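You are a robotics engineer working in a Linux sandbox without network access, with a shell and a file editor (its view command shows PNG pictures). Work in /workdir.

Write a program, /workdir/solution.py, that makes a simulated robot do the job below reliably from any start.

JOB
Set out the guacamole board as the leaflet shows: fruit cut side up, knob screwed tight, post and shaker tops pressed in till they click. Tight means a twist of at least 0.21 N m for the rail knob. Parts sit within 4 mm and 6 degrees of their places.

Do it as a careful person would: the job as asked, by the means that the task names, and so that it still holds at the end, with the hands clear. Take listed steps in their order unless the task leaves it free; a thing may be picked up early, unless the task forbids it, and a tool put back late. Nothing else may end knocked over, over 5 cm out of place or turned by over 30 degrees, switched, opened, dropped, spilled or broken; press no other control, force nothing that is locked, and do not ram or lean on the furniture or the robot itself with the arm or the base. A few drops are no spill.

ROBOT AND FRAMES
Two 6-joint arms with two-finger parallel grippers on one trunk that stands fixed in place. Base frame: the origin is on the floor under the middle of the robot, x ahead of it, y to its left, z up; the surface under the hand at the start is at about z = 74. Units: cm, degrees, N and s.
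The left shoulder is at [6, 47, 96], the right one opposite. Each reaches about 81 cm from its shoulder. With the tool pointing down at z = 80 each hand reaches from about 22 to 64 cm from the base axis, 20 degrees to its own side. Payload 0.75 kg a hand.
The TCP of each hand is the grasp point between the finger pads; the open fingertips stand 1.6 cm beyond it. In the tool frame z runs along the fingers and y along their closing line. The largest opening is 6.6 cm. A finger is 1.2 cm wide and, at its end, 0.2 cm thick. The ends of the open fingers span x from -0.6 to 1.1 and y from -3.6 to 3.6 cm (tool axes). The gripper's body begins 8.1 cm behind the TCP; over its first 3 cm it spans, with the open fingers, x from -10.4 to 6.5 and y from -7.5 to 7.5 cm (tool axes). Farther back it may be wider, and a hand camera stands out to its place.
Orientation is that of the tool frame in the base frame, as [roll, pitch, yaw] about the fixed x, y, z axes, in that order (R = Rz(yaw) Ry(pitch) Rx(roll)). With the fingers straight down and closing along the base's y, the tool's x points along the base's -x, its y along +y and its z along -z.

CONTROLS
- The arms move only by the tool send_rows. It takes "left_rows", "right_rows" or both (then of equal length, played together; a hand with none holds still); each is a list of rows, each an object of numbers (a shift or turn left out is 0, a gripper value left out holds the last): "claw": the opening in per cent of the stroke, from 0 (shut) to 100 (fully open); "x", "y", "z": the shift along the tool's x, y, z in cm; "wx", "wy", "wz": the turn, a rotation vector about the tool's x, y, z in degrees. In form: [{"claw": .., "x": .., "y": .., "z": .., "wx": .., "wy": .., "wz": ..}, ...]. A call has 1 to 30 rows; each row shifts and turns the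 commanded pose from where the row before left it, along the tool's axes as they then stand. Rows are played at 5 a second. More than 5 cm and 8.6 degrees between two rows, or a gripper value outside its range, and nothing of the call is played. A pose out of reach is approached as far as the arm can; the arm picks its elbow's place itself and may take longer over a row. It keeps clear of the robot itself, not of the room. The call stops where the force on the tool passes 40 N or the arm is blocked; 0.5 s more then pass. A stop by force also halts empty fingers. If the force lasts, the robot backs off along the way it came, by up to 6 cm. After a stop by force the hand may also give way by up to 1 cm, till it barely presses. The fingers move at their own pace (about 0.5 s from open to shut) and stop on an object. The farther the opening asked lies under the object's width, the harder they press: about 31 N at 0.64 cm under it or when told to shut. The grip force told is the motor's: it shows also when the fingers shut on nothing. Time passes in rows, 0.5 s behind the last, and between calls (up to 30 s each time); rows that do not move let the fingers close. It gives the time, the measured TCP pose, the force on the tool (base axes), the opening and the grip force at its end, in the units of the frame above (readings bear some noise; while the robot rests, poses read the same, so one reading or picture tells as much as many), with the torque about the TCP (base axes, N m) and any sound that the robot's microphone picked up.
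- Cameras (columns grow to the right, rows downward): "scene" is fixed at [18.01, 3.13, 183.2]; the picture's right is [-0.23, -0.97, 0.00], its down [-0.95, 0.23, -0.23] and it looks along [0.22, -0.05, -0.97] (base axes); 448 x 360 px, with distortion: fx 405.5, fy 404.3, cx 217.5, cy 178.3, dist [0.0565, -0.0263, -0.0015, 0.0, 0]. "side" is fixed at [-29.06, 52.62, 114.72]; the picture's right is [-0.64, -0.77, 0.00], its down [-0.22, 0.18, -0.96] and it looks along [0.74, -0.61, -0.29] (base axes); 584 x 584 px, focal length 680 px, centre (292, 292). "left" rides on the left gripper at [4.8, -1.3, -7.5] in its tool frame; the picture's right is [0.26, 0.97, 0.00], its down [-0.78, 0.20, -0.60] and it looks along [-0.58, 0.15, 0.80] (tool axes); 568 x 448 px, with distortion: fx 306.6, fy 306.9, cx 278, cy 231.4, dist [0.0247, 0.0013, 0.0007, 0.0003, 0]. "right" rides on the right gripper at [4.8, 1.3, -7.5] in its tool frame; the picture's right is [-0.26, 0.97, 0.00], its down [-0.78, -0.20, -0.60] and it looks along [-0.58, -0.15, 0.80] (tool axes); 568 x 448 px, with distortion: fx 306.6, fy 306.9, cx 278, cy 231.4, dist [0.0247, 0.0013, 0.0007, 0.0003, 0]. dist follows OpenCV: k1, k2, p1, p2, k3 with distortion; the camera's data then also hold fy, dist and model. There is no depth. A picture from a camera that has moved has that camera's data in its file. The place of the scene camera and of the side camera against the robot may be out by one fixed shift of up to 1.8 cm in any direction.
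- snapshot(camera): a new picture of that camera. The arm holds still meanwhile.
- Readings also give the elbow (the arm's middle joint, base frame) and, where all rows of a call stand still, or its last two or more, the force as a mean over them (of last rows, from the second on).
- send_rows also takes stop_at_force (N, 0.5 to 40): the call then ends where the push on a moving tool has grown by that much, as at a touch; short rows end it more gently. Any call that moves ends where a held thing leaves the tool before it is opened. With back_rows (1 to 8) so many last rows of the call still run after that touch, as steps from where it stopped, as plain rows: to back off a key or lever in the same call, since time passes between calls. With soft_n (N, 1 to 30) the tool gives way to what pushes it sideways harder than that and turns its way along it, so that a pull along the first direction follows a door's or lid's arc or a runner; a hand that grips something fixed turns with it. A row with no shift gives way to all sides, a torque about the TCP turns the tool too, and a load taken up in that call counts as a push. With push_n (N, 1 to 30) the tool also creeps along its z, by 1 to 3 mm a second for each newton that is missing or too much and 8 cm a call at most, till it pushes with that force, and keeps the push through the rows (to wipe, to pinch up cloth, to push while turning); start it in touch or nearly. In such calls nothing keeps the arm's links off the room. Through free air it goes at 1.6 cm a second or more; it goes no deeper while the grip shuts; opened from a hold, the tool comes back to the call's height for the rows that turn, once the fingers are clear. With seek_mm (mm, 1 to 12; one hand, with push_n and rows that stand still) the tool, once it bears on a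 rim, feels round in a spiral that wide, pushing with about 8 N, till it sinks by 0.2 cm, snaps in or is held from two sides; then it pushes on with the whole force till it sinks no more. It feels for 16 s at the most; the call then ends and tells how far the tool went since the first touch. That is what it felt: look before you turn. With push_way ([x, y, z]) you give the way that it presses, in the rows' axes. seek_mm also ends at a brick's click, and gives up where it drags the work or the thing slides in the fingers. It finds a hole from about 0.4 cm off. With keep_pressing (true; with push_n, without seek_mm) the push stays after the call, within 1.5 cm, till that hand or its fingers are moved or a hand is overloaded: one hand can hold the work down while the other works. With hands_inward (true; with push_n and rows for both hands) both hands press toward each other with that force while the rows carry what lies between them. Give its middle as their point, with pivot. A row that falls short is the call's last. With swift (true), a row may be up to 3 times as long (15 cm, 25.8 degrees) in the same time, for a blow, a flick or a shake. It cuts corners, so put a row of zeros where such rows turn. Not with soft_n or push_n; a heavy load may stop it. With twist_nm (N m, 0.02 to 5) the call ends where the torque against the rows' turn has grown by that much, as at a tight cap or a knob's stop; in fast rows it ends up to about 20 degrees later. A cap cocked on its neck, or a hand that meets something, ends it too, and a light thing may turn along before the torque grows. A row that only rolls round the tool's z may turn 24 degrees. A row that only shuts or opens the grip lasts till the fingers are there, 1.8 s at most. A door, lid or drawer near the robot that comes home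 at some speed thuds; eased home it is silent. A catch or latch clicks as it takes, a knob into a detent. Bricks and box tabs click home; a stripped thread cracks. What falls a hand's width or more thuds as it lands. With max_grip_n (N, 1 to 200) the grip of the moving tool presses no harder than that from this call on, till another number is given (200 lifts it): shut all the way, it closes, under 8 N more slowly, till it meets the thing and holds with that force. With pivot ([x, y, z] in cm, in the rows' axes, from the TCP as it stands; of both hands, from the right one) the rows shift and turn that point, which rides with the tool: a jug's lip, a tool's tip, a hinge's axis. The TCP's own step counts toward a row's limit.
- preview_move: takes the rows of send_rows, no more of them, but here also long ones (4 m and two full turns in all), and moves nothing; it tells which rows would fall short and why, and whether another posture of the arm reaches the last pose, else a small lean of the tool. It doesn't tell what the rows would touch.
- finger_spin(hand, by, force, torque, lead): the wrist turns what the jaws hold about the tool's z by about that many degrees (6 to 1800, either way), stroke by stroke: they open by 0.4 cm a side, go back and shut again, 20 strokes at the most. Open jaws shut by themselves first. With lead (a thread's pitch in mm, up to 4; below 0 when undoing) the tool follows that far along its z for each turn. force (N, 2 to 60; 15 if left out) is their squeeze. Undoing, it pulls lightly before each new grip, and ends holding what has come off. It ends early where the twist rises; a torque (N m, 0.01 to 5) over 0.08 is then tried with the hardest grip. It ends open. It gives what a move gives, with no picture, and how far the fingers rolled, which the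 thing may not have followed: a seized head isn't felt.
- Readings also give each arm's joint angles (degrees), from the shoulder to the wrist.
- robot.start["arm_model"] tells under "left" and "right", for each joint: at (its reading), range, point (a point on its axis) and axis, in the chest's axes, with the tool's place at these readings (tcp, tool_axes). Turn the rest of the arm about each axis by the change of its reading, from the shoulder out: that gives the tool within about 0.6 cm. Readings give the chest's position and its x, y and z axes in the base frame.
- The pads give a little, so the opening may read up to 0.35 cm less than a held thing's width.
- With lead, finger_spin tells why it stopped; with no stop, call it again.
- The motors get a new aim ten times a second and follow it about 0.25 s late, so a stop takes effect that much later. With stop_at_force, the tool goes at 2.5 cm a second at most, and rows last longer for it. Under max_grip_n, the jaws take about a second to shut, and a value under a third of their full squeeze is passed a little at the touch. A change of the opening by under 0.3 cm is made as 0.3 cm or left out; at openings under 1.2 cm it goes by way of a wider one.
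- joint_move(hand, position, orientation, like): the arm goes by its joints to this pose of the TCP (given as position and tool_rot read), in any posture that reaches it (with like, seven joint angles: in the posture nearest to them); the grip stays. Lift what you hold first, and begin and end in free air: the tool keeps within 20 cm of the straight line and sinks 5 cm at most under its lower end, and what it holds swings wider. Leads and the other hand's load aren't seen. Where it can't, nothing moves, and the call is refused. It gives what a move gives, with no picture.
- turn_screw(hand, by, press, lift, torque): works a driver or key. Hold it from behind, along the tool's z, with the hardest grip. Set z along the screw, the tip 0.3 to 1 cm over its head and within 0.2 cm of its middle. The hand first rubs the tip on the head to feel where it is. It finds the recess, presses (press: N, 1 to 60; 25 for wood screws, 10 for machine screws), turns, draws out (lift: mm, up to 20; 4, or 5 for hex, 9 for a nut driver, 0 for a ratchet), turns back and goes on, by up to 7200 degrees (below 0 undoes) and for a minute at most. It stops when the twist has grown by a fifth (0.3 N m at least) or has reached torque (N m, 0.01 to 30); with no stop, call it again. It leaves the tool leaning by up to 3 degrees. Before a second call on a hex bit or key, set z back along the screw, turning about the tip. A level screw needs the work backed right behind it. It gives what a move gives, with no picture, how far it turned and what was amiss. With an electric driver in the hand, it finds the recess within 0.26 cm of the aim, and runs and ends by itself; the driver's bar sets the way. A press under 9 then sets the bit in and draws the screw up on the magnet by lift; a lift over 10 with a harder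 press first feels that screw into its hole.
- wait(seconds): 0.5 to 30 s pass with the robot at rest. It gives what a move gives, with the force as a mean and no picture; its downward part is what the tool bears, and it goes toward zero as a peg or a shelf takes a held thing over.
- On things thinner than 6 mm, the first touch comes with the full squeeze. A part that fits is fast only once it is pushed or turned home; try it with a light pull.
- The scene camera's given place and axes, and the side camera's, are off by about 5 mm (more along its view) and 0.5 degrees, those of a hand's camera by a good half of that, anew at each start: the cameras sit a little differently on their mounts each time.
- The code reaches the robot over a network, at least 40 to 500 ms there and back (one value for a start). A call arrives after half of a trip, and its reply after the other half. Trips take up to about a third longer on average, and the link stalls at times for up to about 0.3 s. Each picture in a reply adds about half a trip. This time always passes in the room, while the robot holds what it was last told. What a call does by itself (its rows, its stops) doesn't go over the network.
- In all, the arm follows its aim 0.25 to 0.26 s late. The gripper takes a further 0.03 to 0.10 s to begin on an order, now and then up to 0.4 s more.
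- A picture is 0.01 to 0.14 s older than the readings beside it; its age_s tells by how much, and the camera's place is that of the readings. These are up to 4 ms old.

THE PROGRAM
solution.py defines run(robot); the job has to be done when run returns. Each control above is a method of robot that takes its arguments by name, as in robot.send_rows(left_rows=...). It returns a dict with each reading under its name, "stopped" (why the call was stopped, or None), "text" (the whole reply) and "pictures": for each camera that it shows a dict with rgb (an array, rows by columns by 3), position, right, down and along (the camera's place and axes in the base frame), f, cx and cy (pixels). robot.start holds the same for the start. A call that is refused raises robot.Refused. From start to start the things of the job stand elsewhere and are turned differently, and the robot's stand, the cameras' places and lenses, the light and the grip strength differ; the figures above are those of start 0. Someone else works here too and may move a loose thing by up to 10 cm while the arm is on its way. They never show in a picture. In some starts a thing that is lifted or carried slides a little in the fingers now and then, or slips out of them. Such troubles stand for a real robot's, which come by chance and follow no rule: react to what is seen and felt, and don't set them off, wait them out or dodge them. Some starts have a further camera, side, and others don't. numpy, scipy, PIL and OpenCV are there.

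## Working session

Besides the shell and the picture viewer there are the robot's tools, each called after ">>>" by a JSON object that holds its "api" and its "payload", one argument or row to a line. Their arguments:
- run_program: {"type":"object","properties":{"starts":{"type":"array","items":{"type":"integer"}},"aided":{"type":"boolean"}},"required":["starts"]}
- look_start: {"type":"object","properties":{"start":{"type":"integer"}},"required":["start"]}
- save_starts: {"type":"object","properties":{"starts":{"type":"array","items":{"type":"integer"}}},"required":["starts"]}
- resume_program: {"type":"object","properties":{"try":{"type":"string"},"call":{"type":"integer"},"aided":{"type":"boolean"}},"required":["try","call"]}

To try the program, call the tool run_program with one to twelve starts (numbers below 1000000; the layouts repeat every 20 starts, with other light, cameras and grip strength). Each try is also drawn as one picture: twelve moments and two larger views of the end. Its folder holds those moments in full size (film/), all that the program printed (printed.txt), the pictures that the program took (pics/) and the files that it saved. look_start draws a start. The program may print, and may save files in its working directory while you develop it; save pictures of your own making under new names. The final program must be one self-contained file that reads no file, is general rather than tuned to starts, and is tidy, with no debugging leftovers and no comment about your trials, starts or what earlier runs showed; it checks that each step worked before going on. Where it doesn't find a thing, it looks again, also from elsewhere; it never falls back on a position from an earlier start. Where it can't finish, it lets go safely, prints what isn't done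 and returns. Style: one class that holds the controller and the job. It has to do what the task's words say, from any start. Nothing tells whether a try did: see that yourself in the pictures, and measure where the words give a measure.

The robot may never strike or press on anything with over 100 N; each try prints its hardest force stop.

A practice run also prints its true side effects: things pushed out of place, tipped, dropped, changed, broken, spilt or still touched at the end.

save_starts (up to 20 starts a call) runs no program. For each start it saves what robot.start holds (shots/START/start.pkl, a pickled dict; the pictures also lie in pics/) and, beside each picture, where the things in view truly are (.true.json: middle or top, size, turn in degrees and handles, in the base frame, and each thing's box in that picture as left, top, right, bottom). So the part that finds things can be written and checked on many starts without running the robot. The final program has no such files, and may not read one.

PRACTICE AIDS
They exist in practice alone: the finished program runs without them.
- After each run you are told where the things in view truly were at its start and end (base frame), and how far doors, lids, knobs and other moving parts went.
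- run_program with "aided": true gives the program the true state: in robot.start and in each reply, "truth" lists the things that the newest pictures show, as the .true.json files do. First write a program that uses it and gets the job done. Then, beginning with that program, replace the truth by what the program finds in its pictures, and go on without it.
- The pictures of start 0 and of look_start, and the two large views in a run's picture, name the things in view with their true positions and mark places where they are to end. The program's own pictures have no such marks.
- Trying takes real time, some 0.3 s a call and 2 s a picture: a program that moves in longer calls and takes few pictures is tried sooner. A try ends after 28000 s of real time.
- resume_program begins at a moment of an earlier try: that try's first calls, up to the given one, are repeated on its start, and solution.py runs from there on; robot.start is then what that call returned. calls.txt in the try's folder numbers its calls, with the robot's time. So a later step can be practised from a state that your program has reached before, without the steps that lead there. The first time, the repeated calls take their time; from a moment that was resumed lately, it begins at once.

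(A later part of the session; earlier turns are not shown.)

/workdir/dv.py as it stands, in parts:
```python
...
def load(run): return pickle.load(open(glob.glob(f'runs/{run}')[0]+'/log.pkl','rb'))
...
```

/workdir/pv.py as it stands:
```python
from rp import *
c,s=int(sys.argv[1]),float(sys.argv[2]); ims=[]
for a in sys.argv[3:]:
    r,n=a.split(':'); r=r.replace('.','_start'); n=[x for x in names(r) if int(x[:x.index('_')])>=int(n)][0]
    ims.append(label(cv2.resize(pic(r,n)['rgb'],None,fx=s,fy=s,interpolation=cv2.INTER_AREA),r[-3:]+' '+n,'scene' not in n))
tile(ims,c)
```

```bash
cd /workdir && cat src/d_ctl.py src/c_vis.py
```

```text
# ---------------------------------------------------------------- the controller and the job

STIFFNESS = np.array([4.1, 4.1, 4.2, 1.5, 2., .6])     # N m for each degree that a joint is held back
SAG = np.array([0, .165, .15, .1, .1, 0])              # degrees for each N m of weight
STICK = np.array([.27, .15, .2, .12, .15, .3])         # degrees that a joint trails by friction,
STICK_BY_LOAD = np.array([0, .09, .08, 0, 0, 0])       # and as much more for each N m of weight
LOWEST_ANGLES, HIGHEST_ANGLES = (-120, -130, 20, -150, 10, -168), (120, -10, 150, 150, 115, 168)
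# Some points of the hand that must stay over the table, and ahead of the robot's body or above it.
KNUCKLES, BODY_FRONT, BODY_TOP = np.array([(5, 0, -16.8), (0, 8, -10), (0, -8, -10), (-8, 0, -10)]), 16.3, 95.
# Expected errors of an arm's readings: joint zeros, joint give, shift of the base, twist of the hand.
ARM_SLACK = np.r_[1., 1., 1.5, 3.5, 3., 3., [.08] * 4, [.5] * 3, [.05] * 3, [.25] * 3]
FIRST_DOUBT = np.diag(np.r_[2., 2., 1., ARM_SLACK, ARM_SLACK]**2)
# Where each hand looks from at first: its place in the board's frame (y to its own side), yaw and lean.
VIEWPOINTS = ((-18, 10, 16, -25, 0), (-10, 18, 14, -65, 10), (-24, 27, 18, 0, 0), (-20, 39, 18, -10, 0),
              (-6, 38, 18, -25, 5), (-4, 27, 17, 10, 15), (-4, 16, 16, 15, 20))
CELL, MAP_CORNER = .2, np.array([0., -70.])
MARGINS, MARGIN_COSTS = (.2, .6, 1., 1.8), np.array([30., 3., 1., .4])
LEG_COST, NEVER = 5., 1e3
SNUG, TIGHT = .13, .3                                   # N m against the knob's turn
PLAIN = .27                                             # a surface with weaker edges than this counts as plain
PATIENCE = 2400                                         # seconds after which nothing new is begun


class Job:
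    """Holds what is known of the arms and the parts, and works through the leaflet's steps."""

    def __init__(self, robot):
        self.robot = robot
        self.reading, self.stopped = robot.start, None
        self.things = [Record(name=name, shape=shape, paint=paint, pose=None, lost_at=None, place=None, done=False,
                              clicked=False, bad_grips=[], bad_sightings=[]) for name, shape, paint in THINGS]
        self.steps = []
        for name, base, at, entries in STEPS:
            thing = next(thing for thing in self.things if thing.name == name and thing.place is None)
            thing.place, thing.entries = level(at), entries
            thing.base = next((other for other in self.steps if other.name == base), None)
            self.steps.append(thing)
        self.post, self.rail, self.knob = self.steps[:3]
        self.catch = self.post                              # the part whose catch would be heard just now
        self.scene_pose = self.scene_colours = self.rail_home = None
        self.casts = dict.fromkeys(('left', 'right', 'scene'), 0)
        self.errors = np.zeros(3 + 2 * len(ARM_SLACK))      # the board's x, y and yaw, then both arms' errors
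        self.doubt = FIRST_DOUBT.copy()
        self.left, self.right = self.arms = [
            Record(side=side, sign=sign, share=slice(3 + k * len(ARM_SLACK), 3 + (k + 1) * len(ARM_SLACK)),
                   told_mount=inv(self.read_pose(side)) @ make_view(robot.start['pictures'][side], side).told,
                   mount=CAMERA_MOUNT[side], command=None, heading=np.zeros(6), trail=np.zeros((2, 6)),
                   held=None, grip=None, pinch=0., origin=None, picked_at=None,
                   trim=np.zeros(6), trim_at=np.zeros(3), read=self.read_pose(side))
            for k, (side, sign) in enumerate((('left', 1), ('right', -1)))]

    # ------------------------------------------------------------ where the hands truly are

    def read_pose(self, side):
        turn = Rotation.from_euler('xyz', self.reading[side + '_tool_rot'], degrees=True).as_matrix()
        return pose_of(self.reading[side + '_position'], turn)

    def width(self, arm):
        return self.reading[arm.side + '_width']

    def board(self, errors=None):
        x, y, yaw = (self.errors if errors is None else errors)[:3]
        return level((x, y, TABLE + THICKNESS), yaw)

    @staticmethod
    def weight(arm, joints):
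        return weight_torques(arm.side, joints, arm.held.shape.mass if arm.held else 0.)

    def modelled(self, arm, read, errors):
        """The tool's true pose that a reading stands for, given the arms' errors."""
        own, joints = errors[arm.share], joints_of(arm.side, read)
        joints = joints + own[:6] + np.r_[0, own[6:10], 0] * self.weight(arm, joints)
        return shifted(chain(arm.side, joints)[0], own[10:13]) @ twist(own[13:])

    @staticmethod
    def trim(arm, pose):
        """What the last picture showed beyond the model; it fades with the distance from there."""
        return twist(arm.trim * np.exp(-(norm(pose[:3, 3] - arm.trim_at) / 8)**2), pose[:3, 3])

    def tool(self, arm):
        pose = self.modelled(arm, arm.read, self.errors)
        return self.trim(arm, pose) @ pose

    def joints_for(self, arm, pose):
        """The joint readings at which the tool truly has this pose."""
        own = self.errors[arm.share]
        joints = joints_of(arm.side, shifted(inv(self.trim(arm, pose)) @ pose @ inv(twist(own[13:])), -own[10:13]))
        joints = joints - own[:6]
        return joints - np.r_[0, own[6:10], 0] * self.weight(arm, joints)

    def leeway(self, arm, poses):
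        """Degrees left to the nearest joint limit or stretched joint; below zero a pose is ruled out."""
        joints = joints_of(arm.side, poses) - self.errors[arm.share][:6]
        x, y, z = np.moveaxis(poses[..., :3, :3] @ KNUCKLES.T + poses[..., :3, 3:], -2, 0)
        room = np.minimum(np.maximum(x - BODY_FRONT, z - BODY_TOP), TABLE_SIDE - abs(y - self.errors[1]))
        return np.minimum(np.minimum(joints - LOWEST_ANGLES, HIGHEST_ANGLES - joints).min(-1), 4 * room.min(-1))

    def shift_board(self, errors):
        """Takes new errors, and moves what stands on the board along with it."""
        for thing in self.known():
            if self.ground(thing.pose[:3, 3]) == TABLE + THICKNESS:
                thing.pose = self.board(errors) @ inv(self.board()) @ thing.pose
        self.errors = errors

    def learn_errors(self, arm, tool, firmness):
        """A Kalman update of the board's place and the arms' errors from a tool pose seen against the board."""
        seen, errors = inv(self.board()) @ tool, self.errors
        noise = 4 * inv(firmness + 1e-4 * np.eye(6)) + np.diag([.04] * 3 + [.1] * 3)**2

        def miss(guess):
            return difference(self.board(guess) @ seen, self.modelled(arm, arm.read, guess))

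        for _ in range(2):
            now, slopes = miss(errors), np.zeros((6, len(errors)))
            for k in np.r_[:3, arm.share]:
                slopes[:, k] = (now - miss(errors + .01 * np.eye(len(errors))[k])) / .01
            gain = self.doubt @ slopes.T @ inv(slopes @ self.doubt @ slopes.T + noise)
            errors = self.errors + gain @ (now + slopes @ (errors - self.errors))
        self.shift_board(errors)
        self.doubt = self.doubt - gain @ slopes @ self.doubt
        arm.trim = np.diag([.04] * 3 + [.1] * 3)**2 @ inv(noise) @ miss(errors)
        arm.trim_at = tool[:3, 3]

    # ------------------------------------------------------------ moving

    def ask(self, control, **arguments):
        """Calls one of the robot's controls, and heeds a catch that is heard to take or to let go."""
        try:
            reply = getattr(self.robot, control)(**arguments)
        except self.robot.Refused as refusal:
            raise InterruptedError(f'the robot refused a call: {refusal}') from refusal
        for sound in re.findall('snap|pop', str(reply.get('heard'))):
            self.catch.clicked = sound == 'snap'
        return reply

    def call(self, control, **arguments):
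        self.reading = self.ask(control, **arguments)
        for arm in self.arms:
            arm.read = self.read_pose(arm.side)
            if arm.held:
                arm.held.pose = self.tool(arm) @ arm.grip
        return self.reading

    def check_hold(self, arm):
        if arm.held and self.width(arm) < min(.5 * arm.pinch, 1):
            thing, arm.held = arm.held, None
            self.lose(thing)
            raise InterruptedError(f'the {thing.name} slipped out of the fingers')

    def lead(self, arm, joints, heading):
        """How far each joint's command must lie from its aim, against weight and, when heading on, friction."""
        weight = self.weight(arm, joints)
        learnt = arm.trail[0] * (1 - heading) / 2 + arm.trail[1] * (1 + heading) / 2
        return heading * (STICK + STICK_BY_LOAD * abs(weight)) - SAG * weight + learnt

    def go_by_joints(self, arm, joints, posture):
        """Sets a known command for these joint readings, in the posture nearest to that of some reply."""
        arm.heading = np.zeros(6)
        command = chain(arm.side, joints + self.lead(arm, joints, arm.heading))[0]
        self.call('joint_move', hand=arm.side, position=command[:3, 3].tolist(),
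                  orientation=Rotation.from_matrix(command[:3, :3]).as_euler('xyz', degrees=True).tolist(),
                  like=list(posture[arm.side + '_joint angles']))
        arm.command = command

    def rest(self, arm):
        """Lets the arm stay where it is without pushing."""
        self.go_by_joints(arm, joints_of(arm.side, arm.read), self.reading)

    def send(self, arm, commands, widths=None, **options):
        """Plays commanded poses (and openings) as rows. False if the robot stopped them."""
        rows = []
        for k, command in enumerate(commands):
            change = difference(command, arm.command)
            count = int(max(norm(change[:3]) / 4.9, norm(change[3:]) / 8.4)) + 1
            for _ in range(count):
                step = inv(arm.command) @ twist(change / count, arm.command[:3, 3]) @ arm.command
                values = np.round(np.r_[step[:3, 3], rotvec(step)], 2)
                rows.append(dict(zip(('x', 'y', 'z', 'wx', 'wy', 'wz'), values.tolist())))
                if widths is not None:
                    rows[-1]['claw'] = float(np.clip(100 * widths[min(k, len(widths) - 1)] / STROKE, 0, 100))
                arm.command = arm.command @ pose_of(values[:3], values[3:])
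        for first in range(0, len(rows), 30):
            reply = self.call('send_rows', **{arm.side + '_rows': rows[first:first + 30]}, **options)
            self.stopped = reply['stopped'] or 'out of reach' in reply['text']
            if self.stopped:
                note('STOPPED', self.reading['stopped'])  #DBG
                self.rest(arm)
            self.check_hold(arm)
            if self.stopped:
                return False
        return True

    def follow(self, arm, path, width=None, **options):
        """Takes the tool through true poses, one a row, with each joint led through its friction."""
        start = joints_of(arm.side, arm.read)
        aims = np.array([start] + [self.joints_for(arm, pose) for pose in path])
        beyond = joints_of(arm.side, arm.command) - start - self.lead(arm, start, arm.heading)
        commands, turned_at, farthest = [], start, start
        for aim in aims[1:]:
            turning = (abs(aim - farthest) > .05) & ((aim - farthest) * arm.heading <= 0)
            turned_at = np.where(turning, farthest, turned_at)
            arm.heading = np.where(turning, np.sign(aim - farthest), arm.heading)
            farthest = np.where((aim - farthest) * arm.heading > 0, aim, farthest)
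            beyond = np.where(turning, 0, np.clip(beyond, -.5, .5))
            lead = self.lead(arm, aim, arm.heading) + beyond * np.exp(-abs(aim - start).max() / 10)
            commands.append(chain(arm.side, aim + lead)[0])
        if not self.send(arm, commands, None if width is None else [width], **options):
            return False
        miss = aims[-1] - joints_of(arm.side, arm.read)
        trace_move(arm, aims[-1], aims[-1] - turned_at, lead + miss, self.weight(arm, aims[-1]), miss, aims[-1] - aims[-2])  #DBG
        if abs(miss).max() < 1.5:
            for joint in np.flatnonzero(abs(aims[-1] - turned_at) > 1):
                arm.trail[int(arm.heading[joint] > 0), joint] += .25 * np.clip(miss[joint], -.4, .4)
        return True

    @staticmethod
    def line(start, *goals, pace=3.5):
        """Poses along straight lines through the goals, about pace cm apart and closer at both ends."""
        stops = [start, *goals]
        changes = [difference(goal, pose) for pose, goal in zip(stops, goals)]
        marks = np.cumsum([0] + [max(norm(c[:3]) / pace, norm(c[3:]) / min(7.5, 4 * pace), 1e-6) for c in changes])
        count = int(np.ceil(marks[-1] + min(1.4, marks[-1])))
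        speeds = np.minimum(1, np.minimum((np.arange(count) + 1) / 2, (np.arange(count)[::-1] + .8) / 2.5))
        path = []
        for mark in np.cumsum(speeds) / speeds.sum() * marks[-1]:
            leg = min(np.searchsorted(marks, mark) - 1, len(changes) - 1)
            share = (mark - marks[leg]) / (marks[leg + 1] - marks[leg])
            path.append(twist(share * changes[leg], stops[leg][:3, 3]) @ stops[leg])
        return path

    def move(self, arm, *goals, pace=3.5, **options):
        return self.follow(arm, self.line(self.tool(arm), *goals, pace=pace), **options)

    def steer(self, arm, point, shift):
        """The tool pose that has a point of the tool shifted while the wrist's joints stay as they are."""
        joints, place = joints_of(arm.side, arm.read), carry(self.tool(arm), point)
        _, axes, places = chain(arm.side, joints)
        joints[:3] += np.linalg.solve(np.radians(np.cross(axes[:3], place - places[:3])).T, shift)
        pose = self.modelled(arm, chain(arm.side, joints)[0], self.errors)
        return self.trim(arm, pose) @ pose

    def settle(self, arm, point, target, within):
        """Nudges waist and elbow till the shoulder alone would lower a point of the tool onto the target."""
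        extra = np.zeros(6)
        for _ in range(6):
            joints = joints_of(arm.side, arm.read)
            _, axes, places = chain(arm.side, joints)
            place = carry(self.tool(arm), point)
            slopes = np.radians(np.cross(axes[:3], place - places[:3]))
            step = np.linalg.solve(slopes.T, target - place)
            miss = step * norm(np.cross(slopes, unit(slopes[1])), axis=1)
            note('   settle', miss[::2], place[2] - target[2])  #DBG
            if norm(miss) < within:
                return
            step = np.r_[step.clip(-2, 2) * (abs(miss) > .6 * within), 0, 0, 0]
            aim, arm.heading = joints + step, np.zeros(6)
            extra *= extra * step > 0
            nudged, eased = aim + self.lead(arm, aim, np.sign(step)) + extra, aim + self.lead(arm, aim, arm.heading)
            self.send(arm, [chain(arm.side, command)[0] for command in ((nudged + eased) / 2, nudged, nudged, eased)])
< truncated lines 260-269 >
...p.linspace(0, turn, 3 + int(turn / .6))])

    def press(self, arm, force):
        """Presses straight down for a moment, each joint's command lying as far ahead as its share asks."""
        joints = joints_of(arm.side, arm.read)
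        push = joint_torques(arm.side, joints, -force * UP) / STIFFNESS
        joints = joints + self.lead(arm, joints, np.zeros(6))
        if self.send(arm, [chain(arm.side, joints + share * push)[0] for share in (.2, .4, .6, .8, .9, 1, 1)]):
            note('   pressed', force, self.reading[arm.side + '_contact_force'], joints_of(arm.side, arm.read) - joints + self.lead(arm, joints, np.zeros(6)))  #DBG
            self.rest(arm)

    # ------------------------------------------------------------ looking

    def find_mount(self, arm, view):
        """Finds where the hand's camera sits, from the open fingers' edges in its picture."""
        points, ways = finger_edges(self.width(arm))
        view.pose = CAMERA_MOUNT[arm.side]
        shifts = grid(span(.7, .06), span(.7, .06), span(1.2, .12)) @ view.pose[:3, :3].T
        best = shifts[sweep(view, cv2.GaussianBlur(view.field, (0, 0), 1.5), points, ways, shifts).argmax()]
        found = fit(lambda pose, _: (carry(pose, points), ways), pose_of(best), [(view, view.free)],
                    [.3] * 3 + [.2] * 3, view.pose[:3, 3])
        note('mount', arm.side, found.quality, found.pose[:3, 3])  #DBG
        if found.quality > .7:
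            arm.mount = inv(found.pose) @ view.pose
        return found.quality > .7

    def mask_for(self, view, paint=None):
        """The pixels that show no known part, or none of about that paint."""
        mask = view.free.copy()
        for thing in self.known():
            if thing.shape not in (TRAY, LEAFLET) and likeness(np.array(thing.paint or (9, 9, 9)), paint) > .2:
                blot(mask, view, carry(thing.pose, thing.shape.corners), 3 if view.near else 1)
        return mask

    def fit_board(self, view, centre, starts, slack, windows):
        """Fits the board to a picture, by those of its lines that are neither hidden nor seen edge-on."""
        def edges_of(pose, eye):
            points, ways = outline(BOARD, pose, eye)
            at = pixels(view, points)
            shown = sample(mask, at, cv2.INTER_NEAREST) == sample(view.free, at, cv2.INTER_NEAREST)
            shown &= unit(eye - points)[:, 2] > .2
            return points[shown], ways[shown]

        mask = self.mask_for(view)
        return max((fit(edges_of, start, [(view, view.free)], slack, centre, windows) for start in starts),
                   key=lambda found: found.support)

    def board_guesses(self, view, poses, shifts, blur):
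        """The few best matches of the board among some poses, each tried at many shifts."""
        field = cv2.GaussianBlur(view.field * self.mask_for(view)[..., None], (0, 0), blur)
        ranked = []
        for pose in poses:
            points, ways = outline(BOARD, pose, view.pose[:3, 3])
            scores = sweep(view, field, points[::3], ways[::3], shifts)
            ranked.append((scores.max(), shifted(pose, shifts[scores.argmax()])))
        return [pose for _, pose in sorted(ranked, key=lambda entry: -entry[0])[:4]]

    def find_board(self, view):
        """Finds the board anywhere on the table in a picture from a fixed camera."""
        poses = [level((50, 0, TABLE + THICKNESS), yaw) for yaw in span(40, 2)]
        guesses = self.board_guesses(view, poses, grid(span(20, .4), span(30, .4), [0]), 1)
        found = self.fit_board(view, guesses[0][:3, 3], guesses, [1, 1, 1.5, .3, .3, 2], (3, 3, 2, 2))
        note('board', found.quality, found.seen, found.pose[:3, 3], yaw_of(found.pose))  #DBG
        return found.pose if found.quality > .35 else None

    def find_grip(self, arm, view):
        """Measures how the held thing lies in the fingers."""
        def edges_of(grip, eye):
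            points, ways = self.edges(thing, tool @ grip, carry(tool, eye))
            return carry(inv(tool), points), ways @ tool[:3, :3]

        def fitted(grip):
            found = fit(edges_of, grip, [(view, view.free)], [.2, .06, .2, 2, 6, 2], centre, (12, 9, 6, 4, 3, 2, 2))
            moved = found.pose @ inv(arm.grip)
            found.merit = found.quality - norm(np.r_[(carry(moved, centre) - centre) * (.06, .2, .06),
                                                     rotvec(moved) * (.006, .002, .006)])
            return found

        thing, tool, centre, view.pose = arm.held, self.tool(arm), FINGERTIP - .5 * UP, arm.mount
        best, slips = fitted(arm.grip), grid(span(.5, .5), span(.5, .5), span(24, 12))
        for x, z, turn in sorted(slips, key=lambda slip: norm(slip / (1, 1, 20)))[1:]:
            if best.merit < .68:
                best = max(best, fitted(twist(np.r_[x, 0, z, 0, turn, 0], centre) @ arm.grip), key=lambda f: f.merit)
        note('   grip', best.quality, best.seen, difference(best.pose, arm.grip))  #DBG
        grip = fitted(best.pose).pose if best.merit > .33 else arm.grip
        view.pose = tool @ arm.mount
        thing.pose = self.turned_right(thing, view, tool @ grip, tool @ arm.grip)
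        arm.grip = inv(tool) @ thing.pose

    def hand_view(self, arm, picture):
        """A hand camera's picture with its true pose, checked against the board wherever that shows."""
        view = make_view(picture, arm.side)
        arm.read, arm.trim = view.told @ inv(arm.told_mount), np.zeros(6)
        view.pose = arm.mount
        for finger in finger_cuts(self.width(arm)):
            for cut in range(len(finger) - 1):
                blot(view.free, view, finger[cut:cut + 2].reshape(-1, 3), 4)
        tool = self.tool(arm)
        if arm.held:
            self.find_grip(arm, view)
        view.pose, view.anchored, centre = tool @ arm.mount, False, tool[:3, 3]
        unsure = np.diag(self.doubt)[arm.share][3:6].sum() > 2
        slack = [1.] * 3 + [3.] * 3 if unsure else [.15] * 3 + [.4] * 3
        found = self.fit_board(view, centre, [self.board()], slack, (8, 5, 3, 2, 2))
        if found.seen > .2 and (unsure or found.quality < .55):
            turns = grid(*[span(6, 3) if unsure else span(1.5, 1.5)] * 3)
            poses = [twist(np.r_[0, 0, 0, turn], centre) @ self.board() for turn in turns]
            shifts = grid(span(3.5, .25), span(3.5, .25), [0]) if unsure else grid(*[span(1.5, .15)] * 2, span(.4, .4))
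            other = self.fit_board(view, centre, self.board_guesses(view, poses, shifts, 2.5), [1.] * 3 + [3.] * 3,
                                   (12, 9, 7, 5, 4, 3, 2, 2))
            if other.quality > .55 and other.support > 1.1 * found.support:
                found = other
        shown = self.board() @ inv(found.pose) @ tool
        news = difference(shown, tool)
        credible = unsure or (abs(news[2]) < 1 and norm(news[3:5]) < 2.5) or found.support > 300
        if credible and found.quality > .55 and found.support > (100 if unsure else 40 if found.quality < .75 else 15):
            view.anchored = True
            note('   innov', news)  #DBG
            if norm(news[:2]) > .45:                        # the board may have slid
                self.doubt[:3, :3] += np.diag([.3, .3, .5])**2
            self.learn_errors(arm, shown, found.firmness)
            view.pose = self.tool(arm) @ arm.mount
            if arm.held:
                arm.held.pose = self.tool(arm) @ arm.grip
        view.arm, view.read, view.board = arm, arm.read, self.board()
        note('  view', arm.side, view.anchored, 'q', found.quality, 'seen', found.seen, 'sup', found.support, unsure)  #DBG
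        trace_view(self, view, picture, arm)  #DBG
        return view

    def picture(self, camera):
        return self.ask('snapshot', camera=camera)['pictures'][camera]

    def look(self, arm):
        return self.hand_view(arm, self.picture(arm.side))

# ---------------------------------------------------------------- pictures

COLOUR_MIX = np.float32([[1 / 3, 1 / 3, 1 / 3], [1.2, -1.2, 0], [.4, .4, -.8]]).T


def make_view(picture, camera):
    """A picture without distortion, as lightness and two hues, with its field of edge directions."""
    lens = np.array([[picture['f'], 0, picture['cx']], [0, picture.get('fy', picture['f']), picture['cy']], [0, 0, 1.]])
    rows, columns = picture['rgb'].shape[:2]
    maps = cv2.initUndistortRectifyMap(lens, np.array(picture.get('dist', np.zeros(5)), float), None, lens,
                                       (columns, rows), cv2.CV_32FC1)
    rgb = cv2.remap(cv2.GaussianBlur(np.float32(picture['rgb']), (0, 0), .8), *maps, cv2.INTER_CUBIC,
                    borderMode=cv2.BORDER_REPLICATE)
    rgb = np.maximum(rgb, 0) + 12
    colour = np.log(rgb) @ COLOUR_MIX
    colour[..., 0] -= np.percentile(colour[::8, ::8, 0], 65 if camera in SHOULDER else 50)
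    across, down = cv2.Sobel(colour, -1, 1, 0, scale=1 / 8), cv2.Sobel(colour, -1, 0, 1, scale=1 / 8)
    xx, yy, xy = (across**2).sum(2), (down**2).sum(2), (across * down).sum(2)
    left, _, right = np.linalg.svd(np.array([picture['right'], picture['down'], picture['along']]).T)
    pose = pose_of(picture['position'], left @ right)
    free = (np.minimum(*maps) > 3) & (maps[0] < columns - 4) & (maps[1] < rows - 4)
    return Record(camera=camera, near=camera in SHOULDER, lens=lens, pose=pose, told=pose, rgb=rgb, colour=colour,
                  free=np.uint8(free), field=np.dstack([xx - yy, 2 * xy]) / (xx + yy + .035**2)[..., None])


def likeness(colours, paint):
    """How well colours agree with a paint (0 to 1); hues that are stronger than a strong one count less."""
    if paint is None:
        return np.ones(colours.shape[:-1], np.float32)
    off = (colours - np.float32(paint)) / np.float32((.45, .16, .16))
    stronger = (off * paint > 0) & (np.abs(paint) > (9, .28, .28))
    return np.exp(-.5 * (np.where(stronger, .3 * off, off)**2).sum(-1))


def rays(view, points):
    return (points - view.pose[:3, 3]) @ view.pose[:3, :3] @ view.lens.T


def pixels(view, points):
    ray = rays(view, points)
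    return ray[..., :2] / np.maximum(ray[..., 2:], .05)


def sample(image, at, method=cv2.INTER_LINEAR):
    """An image's values at a list or a table of pixels; zero outside the image."""
    if not at.size:
        return np.zeros(at.shape[:-1] + image.shape[2:], image.dtype)
    table = np.float32(np.clip(at, -9, 9999)).reshape(len(at), -1, 2)
    return cv2.remap(image, table, None, method).reshape(at.shape[:-1] + image.shape[2:])


def trace(view, points, ways):
    """Pixels of edge points, and the edges' normals in the picture."""
    at = pixels(view, points)
    return at, unit(pixels(view, points + .01 * ways) - at) @ np.array([[0, 1], [-1, 0]])


def doubled(normals):
    return np.float32(np.c_[normals[:, 0]**2 - normals[:, 1]**2, 2 * normals.prod(1)])


def blot(mask, view, points, margin=3):
    """Takes the convex hull of points out of a mask."""
    if rays(view, points)[:, 2].max() > 1:
        hull = cv2.convexHull(np.int32(np.round(np.clip(pixels(view, points), -20000, 20000))))
        cv2.fillConvexPoly(mask, hull, 0)
        cv2.polylines(mask, [hull], True, 0, 2 * margin)


def swept(view, image, points, shifts):
    """An image's values at points for each of many shifts: shift, point, channel."""
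    ray = np.float32(rays(view, points)).T
    step = np.float32(shifts @ view.pose[:3, :3] @ view.lens.T).T[..., None]
    depth = np.maximum(ray[2] + step[2], 1)
    return cv2.remap(image, (ray[0] + step[0]) / depth, (ray[1] + step[1]) / depth, cv2.INTER_NEAREST)


def sweep(view, field, points, ways, shifts):
    """How well edges match the picture's, on average over their points, for each of many shifts."""
    if not len(points):
        return np.zeros(len(shifts))
    wanted = doubled(trace(view, points, ways)[1]).ravel() / len(points)
    return swept(view, field, points, shifts).reshape(len(shifts), -1) @ wanted


def grid(*axes):
    return np.stack(np.meshgrid(*axes, indexing='ij'), -1).reshape(-1, len(axes))


def span(half, step):
    count = int(round(half / step))
    return np.arange(-count, count + 1) * step


def nearest_edges(view, at, normals, window):
    """The offset of the likeliest edge along each normal, and how distinct that edge is (0 to 1)."""
    steps = np.arange(-window - 1, window + 1.01, .5)
    across = at[:, None] + steps[:, None] * normals[:, None]
    colours = sample(view.rgb, across, cv2.INTER_CUBIC)
    colours = colours / (colours.mean(1, keepdims=True) + 1) @ COLOUR_MIX
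    slope = norm(colours[:, 2:] - colours[:, :-2], axis=2)
    aligned = (unit(sample(view.field, across[:, 2:-2])) * doubled(normals)[:, None]).sum(2)
    aligned = np.clip((aligned - .35) / .4, 0, 1)
    steps, before, here, after = steps[2:-2], slope[:, :-2], slope[:, 1:-1], slope[:, 2:]
    merit = (here >= before) * (here > after) * aligned * here / (here + .08) * np.exp(-.8 * (steps / window)**2)
    best = np.arange(len(at)), merit.argmax(1)
    before, here, after, found = before[best], here[best], after[best], merit[best] > 0
    offsets = steps[best[1]] + .25 * (before - after) / np.minimum(before - 2 * here + after, -1e-9)
    return np.where(found, offsets, 0), found * aligned[best] * here**2 / (here**2 + .03**2)


def fit(edges_of, pose, sights, slack, centre, windows=(6, 4, 3, 2, 2)):
    """Moves a pose till its edges lie on those in the pictures.

    sights are (view, mask) pairs, and slack is the expected error of the pose as a twist about centre.
    """
    change, prior = np.zeros(6), np.diag(1 / np.square(slack))
    for window in windows:
        now, parts, total = twist(change, centre) @ pose, [], 0
        for view, mask in sights:
            points, ways = edges_of(now, view.pose[:3, 3])
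            at, normals = trace(view, points, ways)
            seen = sample(mask, at, cv2.INTER_NEAREST) > 0
            total += len(seen)
            points, at, normals = points[seen], at[seen], normals[seen]
            pull = np.c_[normals, -(normals * at).sum(1)] @ view.lens @ view.pose[:3, :3].T / rays(view, points)[:, 2:]
            parts.append(np.c_[pull, np.radians(np.cross(points - centre - change[:3], pull)),
                               np.transpose(nearest_edges(view, at, normals, window))])
        table = np.vstack(parts)
        slopes, offsets, distinct, step = table[:, :6], table[:, 6], table[:, 7], np.zeros(6)
        for scale in (.8, .6, .45, .45, .45):
            weighted = slopes.T * distinct / (1 + ((offsets - slopes @ step) / (scale * window + .4))**2)**2
            step = np.linalg.solve(weighted @ slopes + prior, weighted @ offsets - prior @ change)
        change += step
    support = (distinct * np.exp(-((offsets - slopes @ step) / 1.6)**4)).sum()
    return Record(pose=twist(change, centre) @ pose, change=change, firmness=weighted @ slopes, support=support,
                  quality=support / (len(table) + 2), seen=len(table) * len(sights) / (total + 1))
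```

```bash
cd /workdir && ls runs/030_start411/pics | grep png | sed -n '1,60p' | tr '\n' ' '; ./py pv.py 3 .8 030.411:141 030.411:144 030.411:148 030.411:150 030.411:152 030.411:155
```

```text
000_left.png 000_right.png 000_scene.png 000_side.png 006_scene.png 008_right.png 011_right.png 013_right.png 016_right.png 018_right.png 020_right.png 023_right.png 027_left.png 029_left.png 032_left.png 034_left.png 036_left.png 039_left.png 041_left.png 044_scene.png 047_left.png 049_left.png 054_left.png 062_left.png 066_right.png 068_right.png 073_right.png 081_right.png 087_right.png 089_scene.png 091_right.png 094_right.png 099_right.png 103_right.png 111_right.png 114_right.png 117_scene.png 119_right.png 121_right.png 130_left.png 133_left.png 136_left.png 139_scene.png 141_left.png 144_left.png 146_scene.png 148_left.png 150_left.png 152_left.png 155_left.png 157_left.png 159_left.png 164_left.png 166_left.png 168_left.png 175_left.png 177_left.png 179_left.png 189_left.png 192_left.png 
```

View /workdir/tmp/a.png

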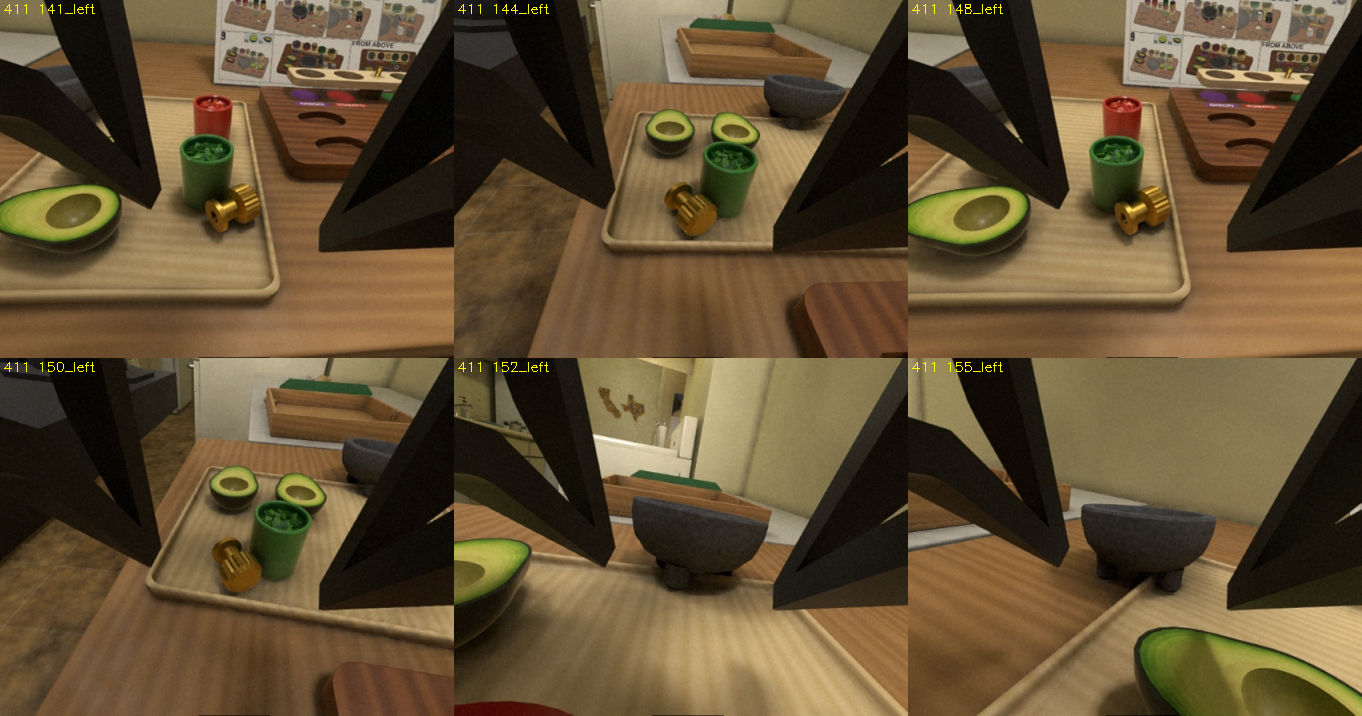

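```bash
cd /workdir && cat src/dev.py; cat dv.py | head -60; python - <<'E'
import json,glob
for s in (19,39,319,339,359,379,399):
    for f in glob.glob(f'shots/{s}/pics/*scene.true.json')+glob.glob(f'shots/{s}/*scene.true.json'):
        d=json.load(open(f))
        for t in (d if isinstance(d,list) else d.get('things',d)):
            if 'post' in str(t.get('name')) or 'leaf' in str(t.get('name')): print(s,t)
E
```

```text
# ======== development only
import pickle as _pk, time as _tm, traceback as _tb, os as _os
_LOG = Record(out=None, calls=0, time=0., moves=[], views=[], t0=_tm.time(), truth=None, cap=3300, most=900)
np.set_printoptions(suppress=True, precision=2, linewidth=220)


def note(*a):
    s = ' '.join(f'{x:.2f}' if isinstance(x, (float, np.floating)) else str(x) for x in a)
    print(f'[{_LOG.calls} {_LOG.time:.0f}s]', s, file=_LOG.out, flush=True)


def trace_move(arm, aim, run, err, weight, miss, last):
    _LOG.moves.append(dict(call=_LOG.calls, side=arm.side, aim=aim, run=run, err=err, weight=weight, miss=miss, last=last, heading=arm.heading.copy(), held=arm.held.name if arm.held else None))


def _things(job):
    return [{k: (v.copy() if isinstance(v, np.ndarray) else v) for k, v in vars(t).items() if not isinstance(v, Record)} for t in job.things]


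def trace_view(job, view, picture, arm):
    if _LOG.out is None: return
    p = {k: v for k, v in picture.items() if k != 'rgb'}
    p['png'] = cv2.imencode('.jpg', picture['rgb'], [cv2.IMWRITE_JPEG_QUALITY, 97, cv2.IMWRITE_JPEG_SAMPLING_FACTOR, cv2.IMWRITE_JPEG_SAMPLING_FACTOR_444])[1]
    view.entry = dict(call=_LOG.calls, side=arm.side if arm else 'scene', picture=p, pose=view.pose, board=job.board(), errors=job.errors.copy(),
                      width=job.width(arm) if arm else None, mount=arm.mount if arm else None, read=arm.read if arm else None, anchored=getattr(view, 'anchored', None),
                      things=_things(job), truth=_LOG.truth, held=arm.held.name if arm and arm.held else None)
    _LOG.views.append(view.entry)


def trace_things(job, view):
    if hasattr(view, 'entry'): view.entry['things'] = _things(job)


class _Proxy:
    def __init__(s, robot):
        s.r, s.start, s.Refused = robot, robot.start, robot.Refused

    def __getattr__(s, name):
        def f(**kw):
            r = getattr(s.r, name)(**kw)
            _LOG.calls += 1
            if _tm.time() - _LOG.t0 > _LOG.cap or _LOG.calls > _LOG.most: raise TimeoutError('dev cap')
            _LOG.time = r.get('time', _LOG.time)
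            _LOG.truth = r.get('truth', _LOG.truth)
            extra = {k: v for k, v in r.items() if not k.startswith(('left_', 'right_', 'chest', 'left joints', 'right joints')) and k not in ('text', 'truth', 'pictures', 'time', 'taken', 'stopped', 'stops so far')}
            if extra: note('   EXTRA', name, extra, *[(r[s + '_torque'], r[s + '_contact_force']) for s in ('left', 'right') if s + '_rows' in kw])
            return r
        return f


def run(robot):
    _LOG.out = open('out.txt', 'w')
    _LOG.truth = robot.start.get('truth')
    try:
        _main(_Proxy(robot))
    except Exception:
        note(_tb.format_exc()); print('CRASH', _tb.format_exc()[-300:])
    finally:
        note('real', _tm.time() - _LOG.t0, 'cpu', _tm.process_time(), 'MB', __import__('resource').getrusage(0).ru_maxrss // 1024)
        _pk.dump(dict(moves=_LOG.moves, views=_LOG.views), open('log.pkl', 'wb'))


def checkpoint(job, label):
    r = job.call('wait', seconds=.5)
    plain = lambda o: {k: v for k, v in vars(o).items() if isinstance(v, (np.ndarray, float, int, str, bool, type(None)))}
    _pk.dump(dict(job=plain(job), things=[plain(t) for t in job.things], arms=[plain(a) for a in job.arms], calls=_LOG.calls,
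                  held=[a.held and job.things.index(a.held) for a in job.arms]), open(_key(r), 'wb'))
    note('CHECKPOINT', label)


def _key(r):
    return '/workdir/states/%.1f_%.0f_%.0f.pkl' % (r['time'], r['left_position'][0], r['right_position'][0])


def restore(robot):
    job = Job.__new__(Job)
    if robot.start['time'] < 1:
        job.__init__(robot); return job
    now = robot.start; robot.start = _pk.load(open('/workdir/shots/0/start.pkl', 'rb')); job.__init__(robot); job.reading = now
    d = _pk.load(open(_key(now), 'rb')); _LOG.calls = d['calls']
    for o, v in zip([job] + job.things + job.arms, [d['job']] + d['things'] + d['arms']): vars(o).update(v)
    for a, h in zip(job.arms, d['held']): a.held = h and job.things[h]
    return job


def _main(robot):
    restore(robot).run()


def note_truth(job, thing):
    T = _LOG.truth or []
    b = [t for t in T if t['name'] == 'guacamole board']
    C = [t for t in T if thing.name in t['name'] and (thing.name != 'rail' or t['name'] == 'cup rail')]
    if b and C:
        B = level((*b[0]['centre'][:2], 76.35), np.clip(yaw_of(job.board()), b[0]['yaw'] + 89.5, b[0]['yaw'] + 90.5))
        t = min(C, key=lambda t: norm(np.array(t['centre']) - thing.pose[:3, 3]))
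        note('  TRUTH', t['name'], carry(inv(B), t['centre']), 'foot', t['foot_top_z'][0] - 76.35, 'yaw', t['yaw'] - b[0]['yaw'], 'tilt', t['tilt'], 'board', b[0]['centre'], b[0]['yaw'])
import sys,pickle,glob; sys.path.insert(0,'/workdir')
from lib import *
import lib
from PIL import Image
def tile(ims,cols,out='tmp/a.png'):
    H=max(i.shape[0] for i in ims);W=max(i.shape[1] for i in ims); rows=(len(ims)+cols-1)//cols
    o=np.zeros((rows*H,cols*W,3),'u1')
    for k,i in enumerate(ims): o[k//cols*H:k//cols*H+i.shape[0],k%cols*W:k%cols*W+i.shape[1]]=i
    Image.fromarray(o).save(out)
def base(v,sc=1,gamma=.7): return cv2.resize((255*(np.clip(v.rgb-12,0,255)/255.)**gamma).astype('u1'),None,fx=sc,fy=sc,interpolation=cv2.INTER_CUBIC if sc>=1 else cv2.INTER_AREA)
def dots(im,uv,sc=1,col=(0,255,255)):
    for p in uv:
        x,y=np.round((np.clip(p,-99,9999)+0.5)*sc-0.5).astype(int)
        if 0<=x<im.shape[1] and 0<=y<im.shape[0]: im[y:y+(2 if sc>2 else 1),x:x+(2 if sc>2 else 1)]=col
    return im
def label(im,t,flip=True):
    im=np.ascontiguousarray(im[::-1,::-1] if flip else im); cv2.putText(im,str(t),(3,13),0,.45,(255,255,0)); return im
def load(run): return pickle.load(open(glob.glob(f'runs/{run}')[0]+'/log.pkl','rb'))
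def view_of(e):
    v=make_view({**e['picture'],'rgb':cv2.imdecode(e['picture']['png'],1)},e['side'])
    if e['mount'] is not None:
        v.pose=e['mount']
        for f in finger_cuts(e['width']):
            for c in range(len(f)-1): blot(v.free,v,f[c:c+2].reshape(-1,3),4)
    v.pose=e['pose']; v.e=e; v.side=e['side']; v.anchored=e['anchored']; return v
def survey(k):
    L=load(f'{"006" if k<4 else "011" if k<12 else "012"}_start{k}'); E=L['views']
    if len(E)>15: E=E[:7]+E[13:20]+E[-1:]
    return E
def truth_of(k):
    T={}
    import json
    for f in sorted(glob.glob(f'/workdir/shots/{k}/pics/*.true.json')):
        d=json.load(open(f)); d=d['things'] if isinstance(d,dict) else d
        for t in d: T[(t['name'],tuple(t['centre']))]=t
    return list(T.values())
def crop(v,c,half,size=200):
    """virtual upright camera looking at c"""
    eye=v.pose[:3,3]; z=unit(c-eye); x=unit(np.cross(z,UP)); y=np.cross(z,x); f=size/2*norm(c-eye)/half
    K=np.array([[f,0,size/2],[0,f,size/2],[0,0,1]]); R=np.c_[x,y,z]
    H=v.lens@v.pose[:3,:3].T@R@inv(K)
    im=cv2.warpPerspective(base(v),H,(size,size),flags=cv2.WARP_INVERSE_MAP|cv2.INTER_CUBIC)
    return im,Record(lens=K,pose=pose_of(eye,R))
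def visible(v,c,r):
    P=c+r*np.r_[np.eye(3),-np.eye(3)]
    return (sample(v.free,pixels(v,P),0)>0).all()
def truth_list(E):
    T={(t['name'],tuple(np.round(np.array(t['centre'])/2))):t for e in E[:14] for t in (e['truth'] or [])}
    T=list(T.values()); b=[t for t in T if t['name']=='guacamole board'][0]
    return T,b
_cache={}
def layout(k):
    """views moved into the true frame (via the board), truth list"""
    if k not in _cache:
        E=survey(k); T,b=truth_list(E); V=[view_of(e) for e in E]; last=E[13]['board']
        B=level((*b['centre'][:2],76.35),np.clip(yaw_of(last),b['yaw']+89.7,b['yaw']+90.3))
        j=object.__new__(Job)
        for v in V:
            if v.anchored==False:
                a=Record(side=v.side,held=None,share=slice(3,22) if v.side=='left' else slice(22,41)); v.pose=B@inv(last)@j.modelled(a,v.e['read'],E[13]['errors'])@v.e['mount']
19 {'name': 'rail post', 'centre': [69.3, 18.6, 76.2], 'size': [2.4, 2.4, 5.7], 'yaw': 105.0, 'tilt': 73, 'foot_top_z': [73.7, 78.6], 'box': [309, 233, 324, 254]}
319 {'name': 'rail post', 'centre': [69.3, 18.6, 76.2], 'size': [2.4, 2.4, 5.7], 'yaw': 105.0, 'tilt': 73, 'foot_top_z': [73.7, 78.6], 'box': [116, 176, 135, 192]}
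339 {'name': 'rail post', 'centre': [69.3, 18.6, 76.2], 'size': [2.4, 2.4, 5.7], 'yaw': 105.0, 'tilt': 73, 'foot_top_z': [73.7, 78.6], 'box': [112, 133, 126, 153]}
359 {'name': 'rail post', 'centre': [69.3, 18.6, 76.2], 'size': [2.4, 2.4, 5.7], 'yaw': 105.0, 'tilt': 73, 'foot_top_z': [73.7, 78.6], 'box': [304, 170, 321, 181]}
379 {'name': 'rail post', 'centre': [69.3, 18.6, 76.2], 'size': [2.4, 2.4, 5.7], 'yaw': 105.0, 'tilt': 73, 'foot_top_z': [73.7, 78.6], 'box': [208, 63, 223, 78]}
399 {'name': 'rail post', 'centre': [69.3, 18.6, 76.2], 'size': [2.4, 2.4, 5.7], 'yaw': 105.0, 'tilt': 73, 'foot_top_z': [73.7, 78.6], 'box': [105, 168, 123, 188]}
```

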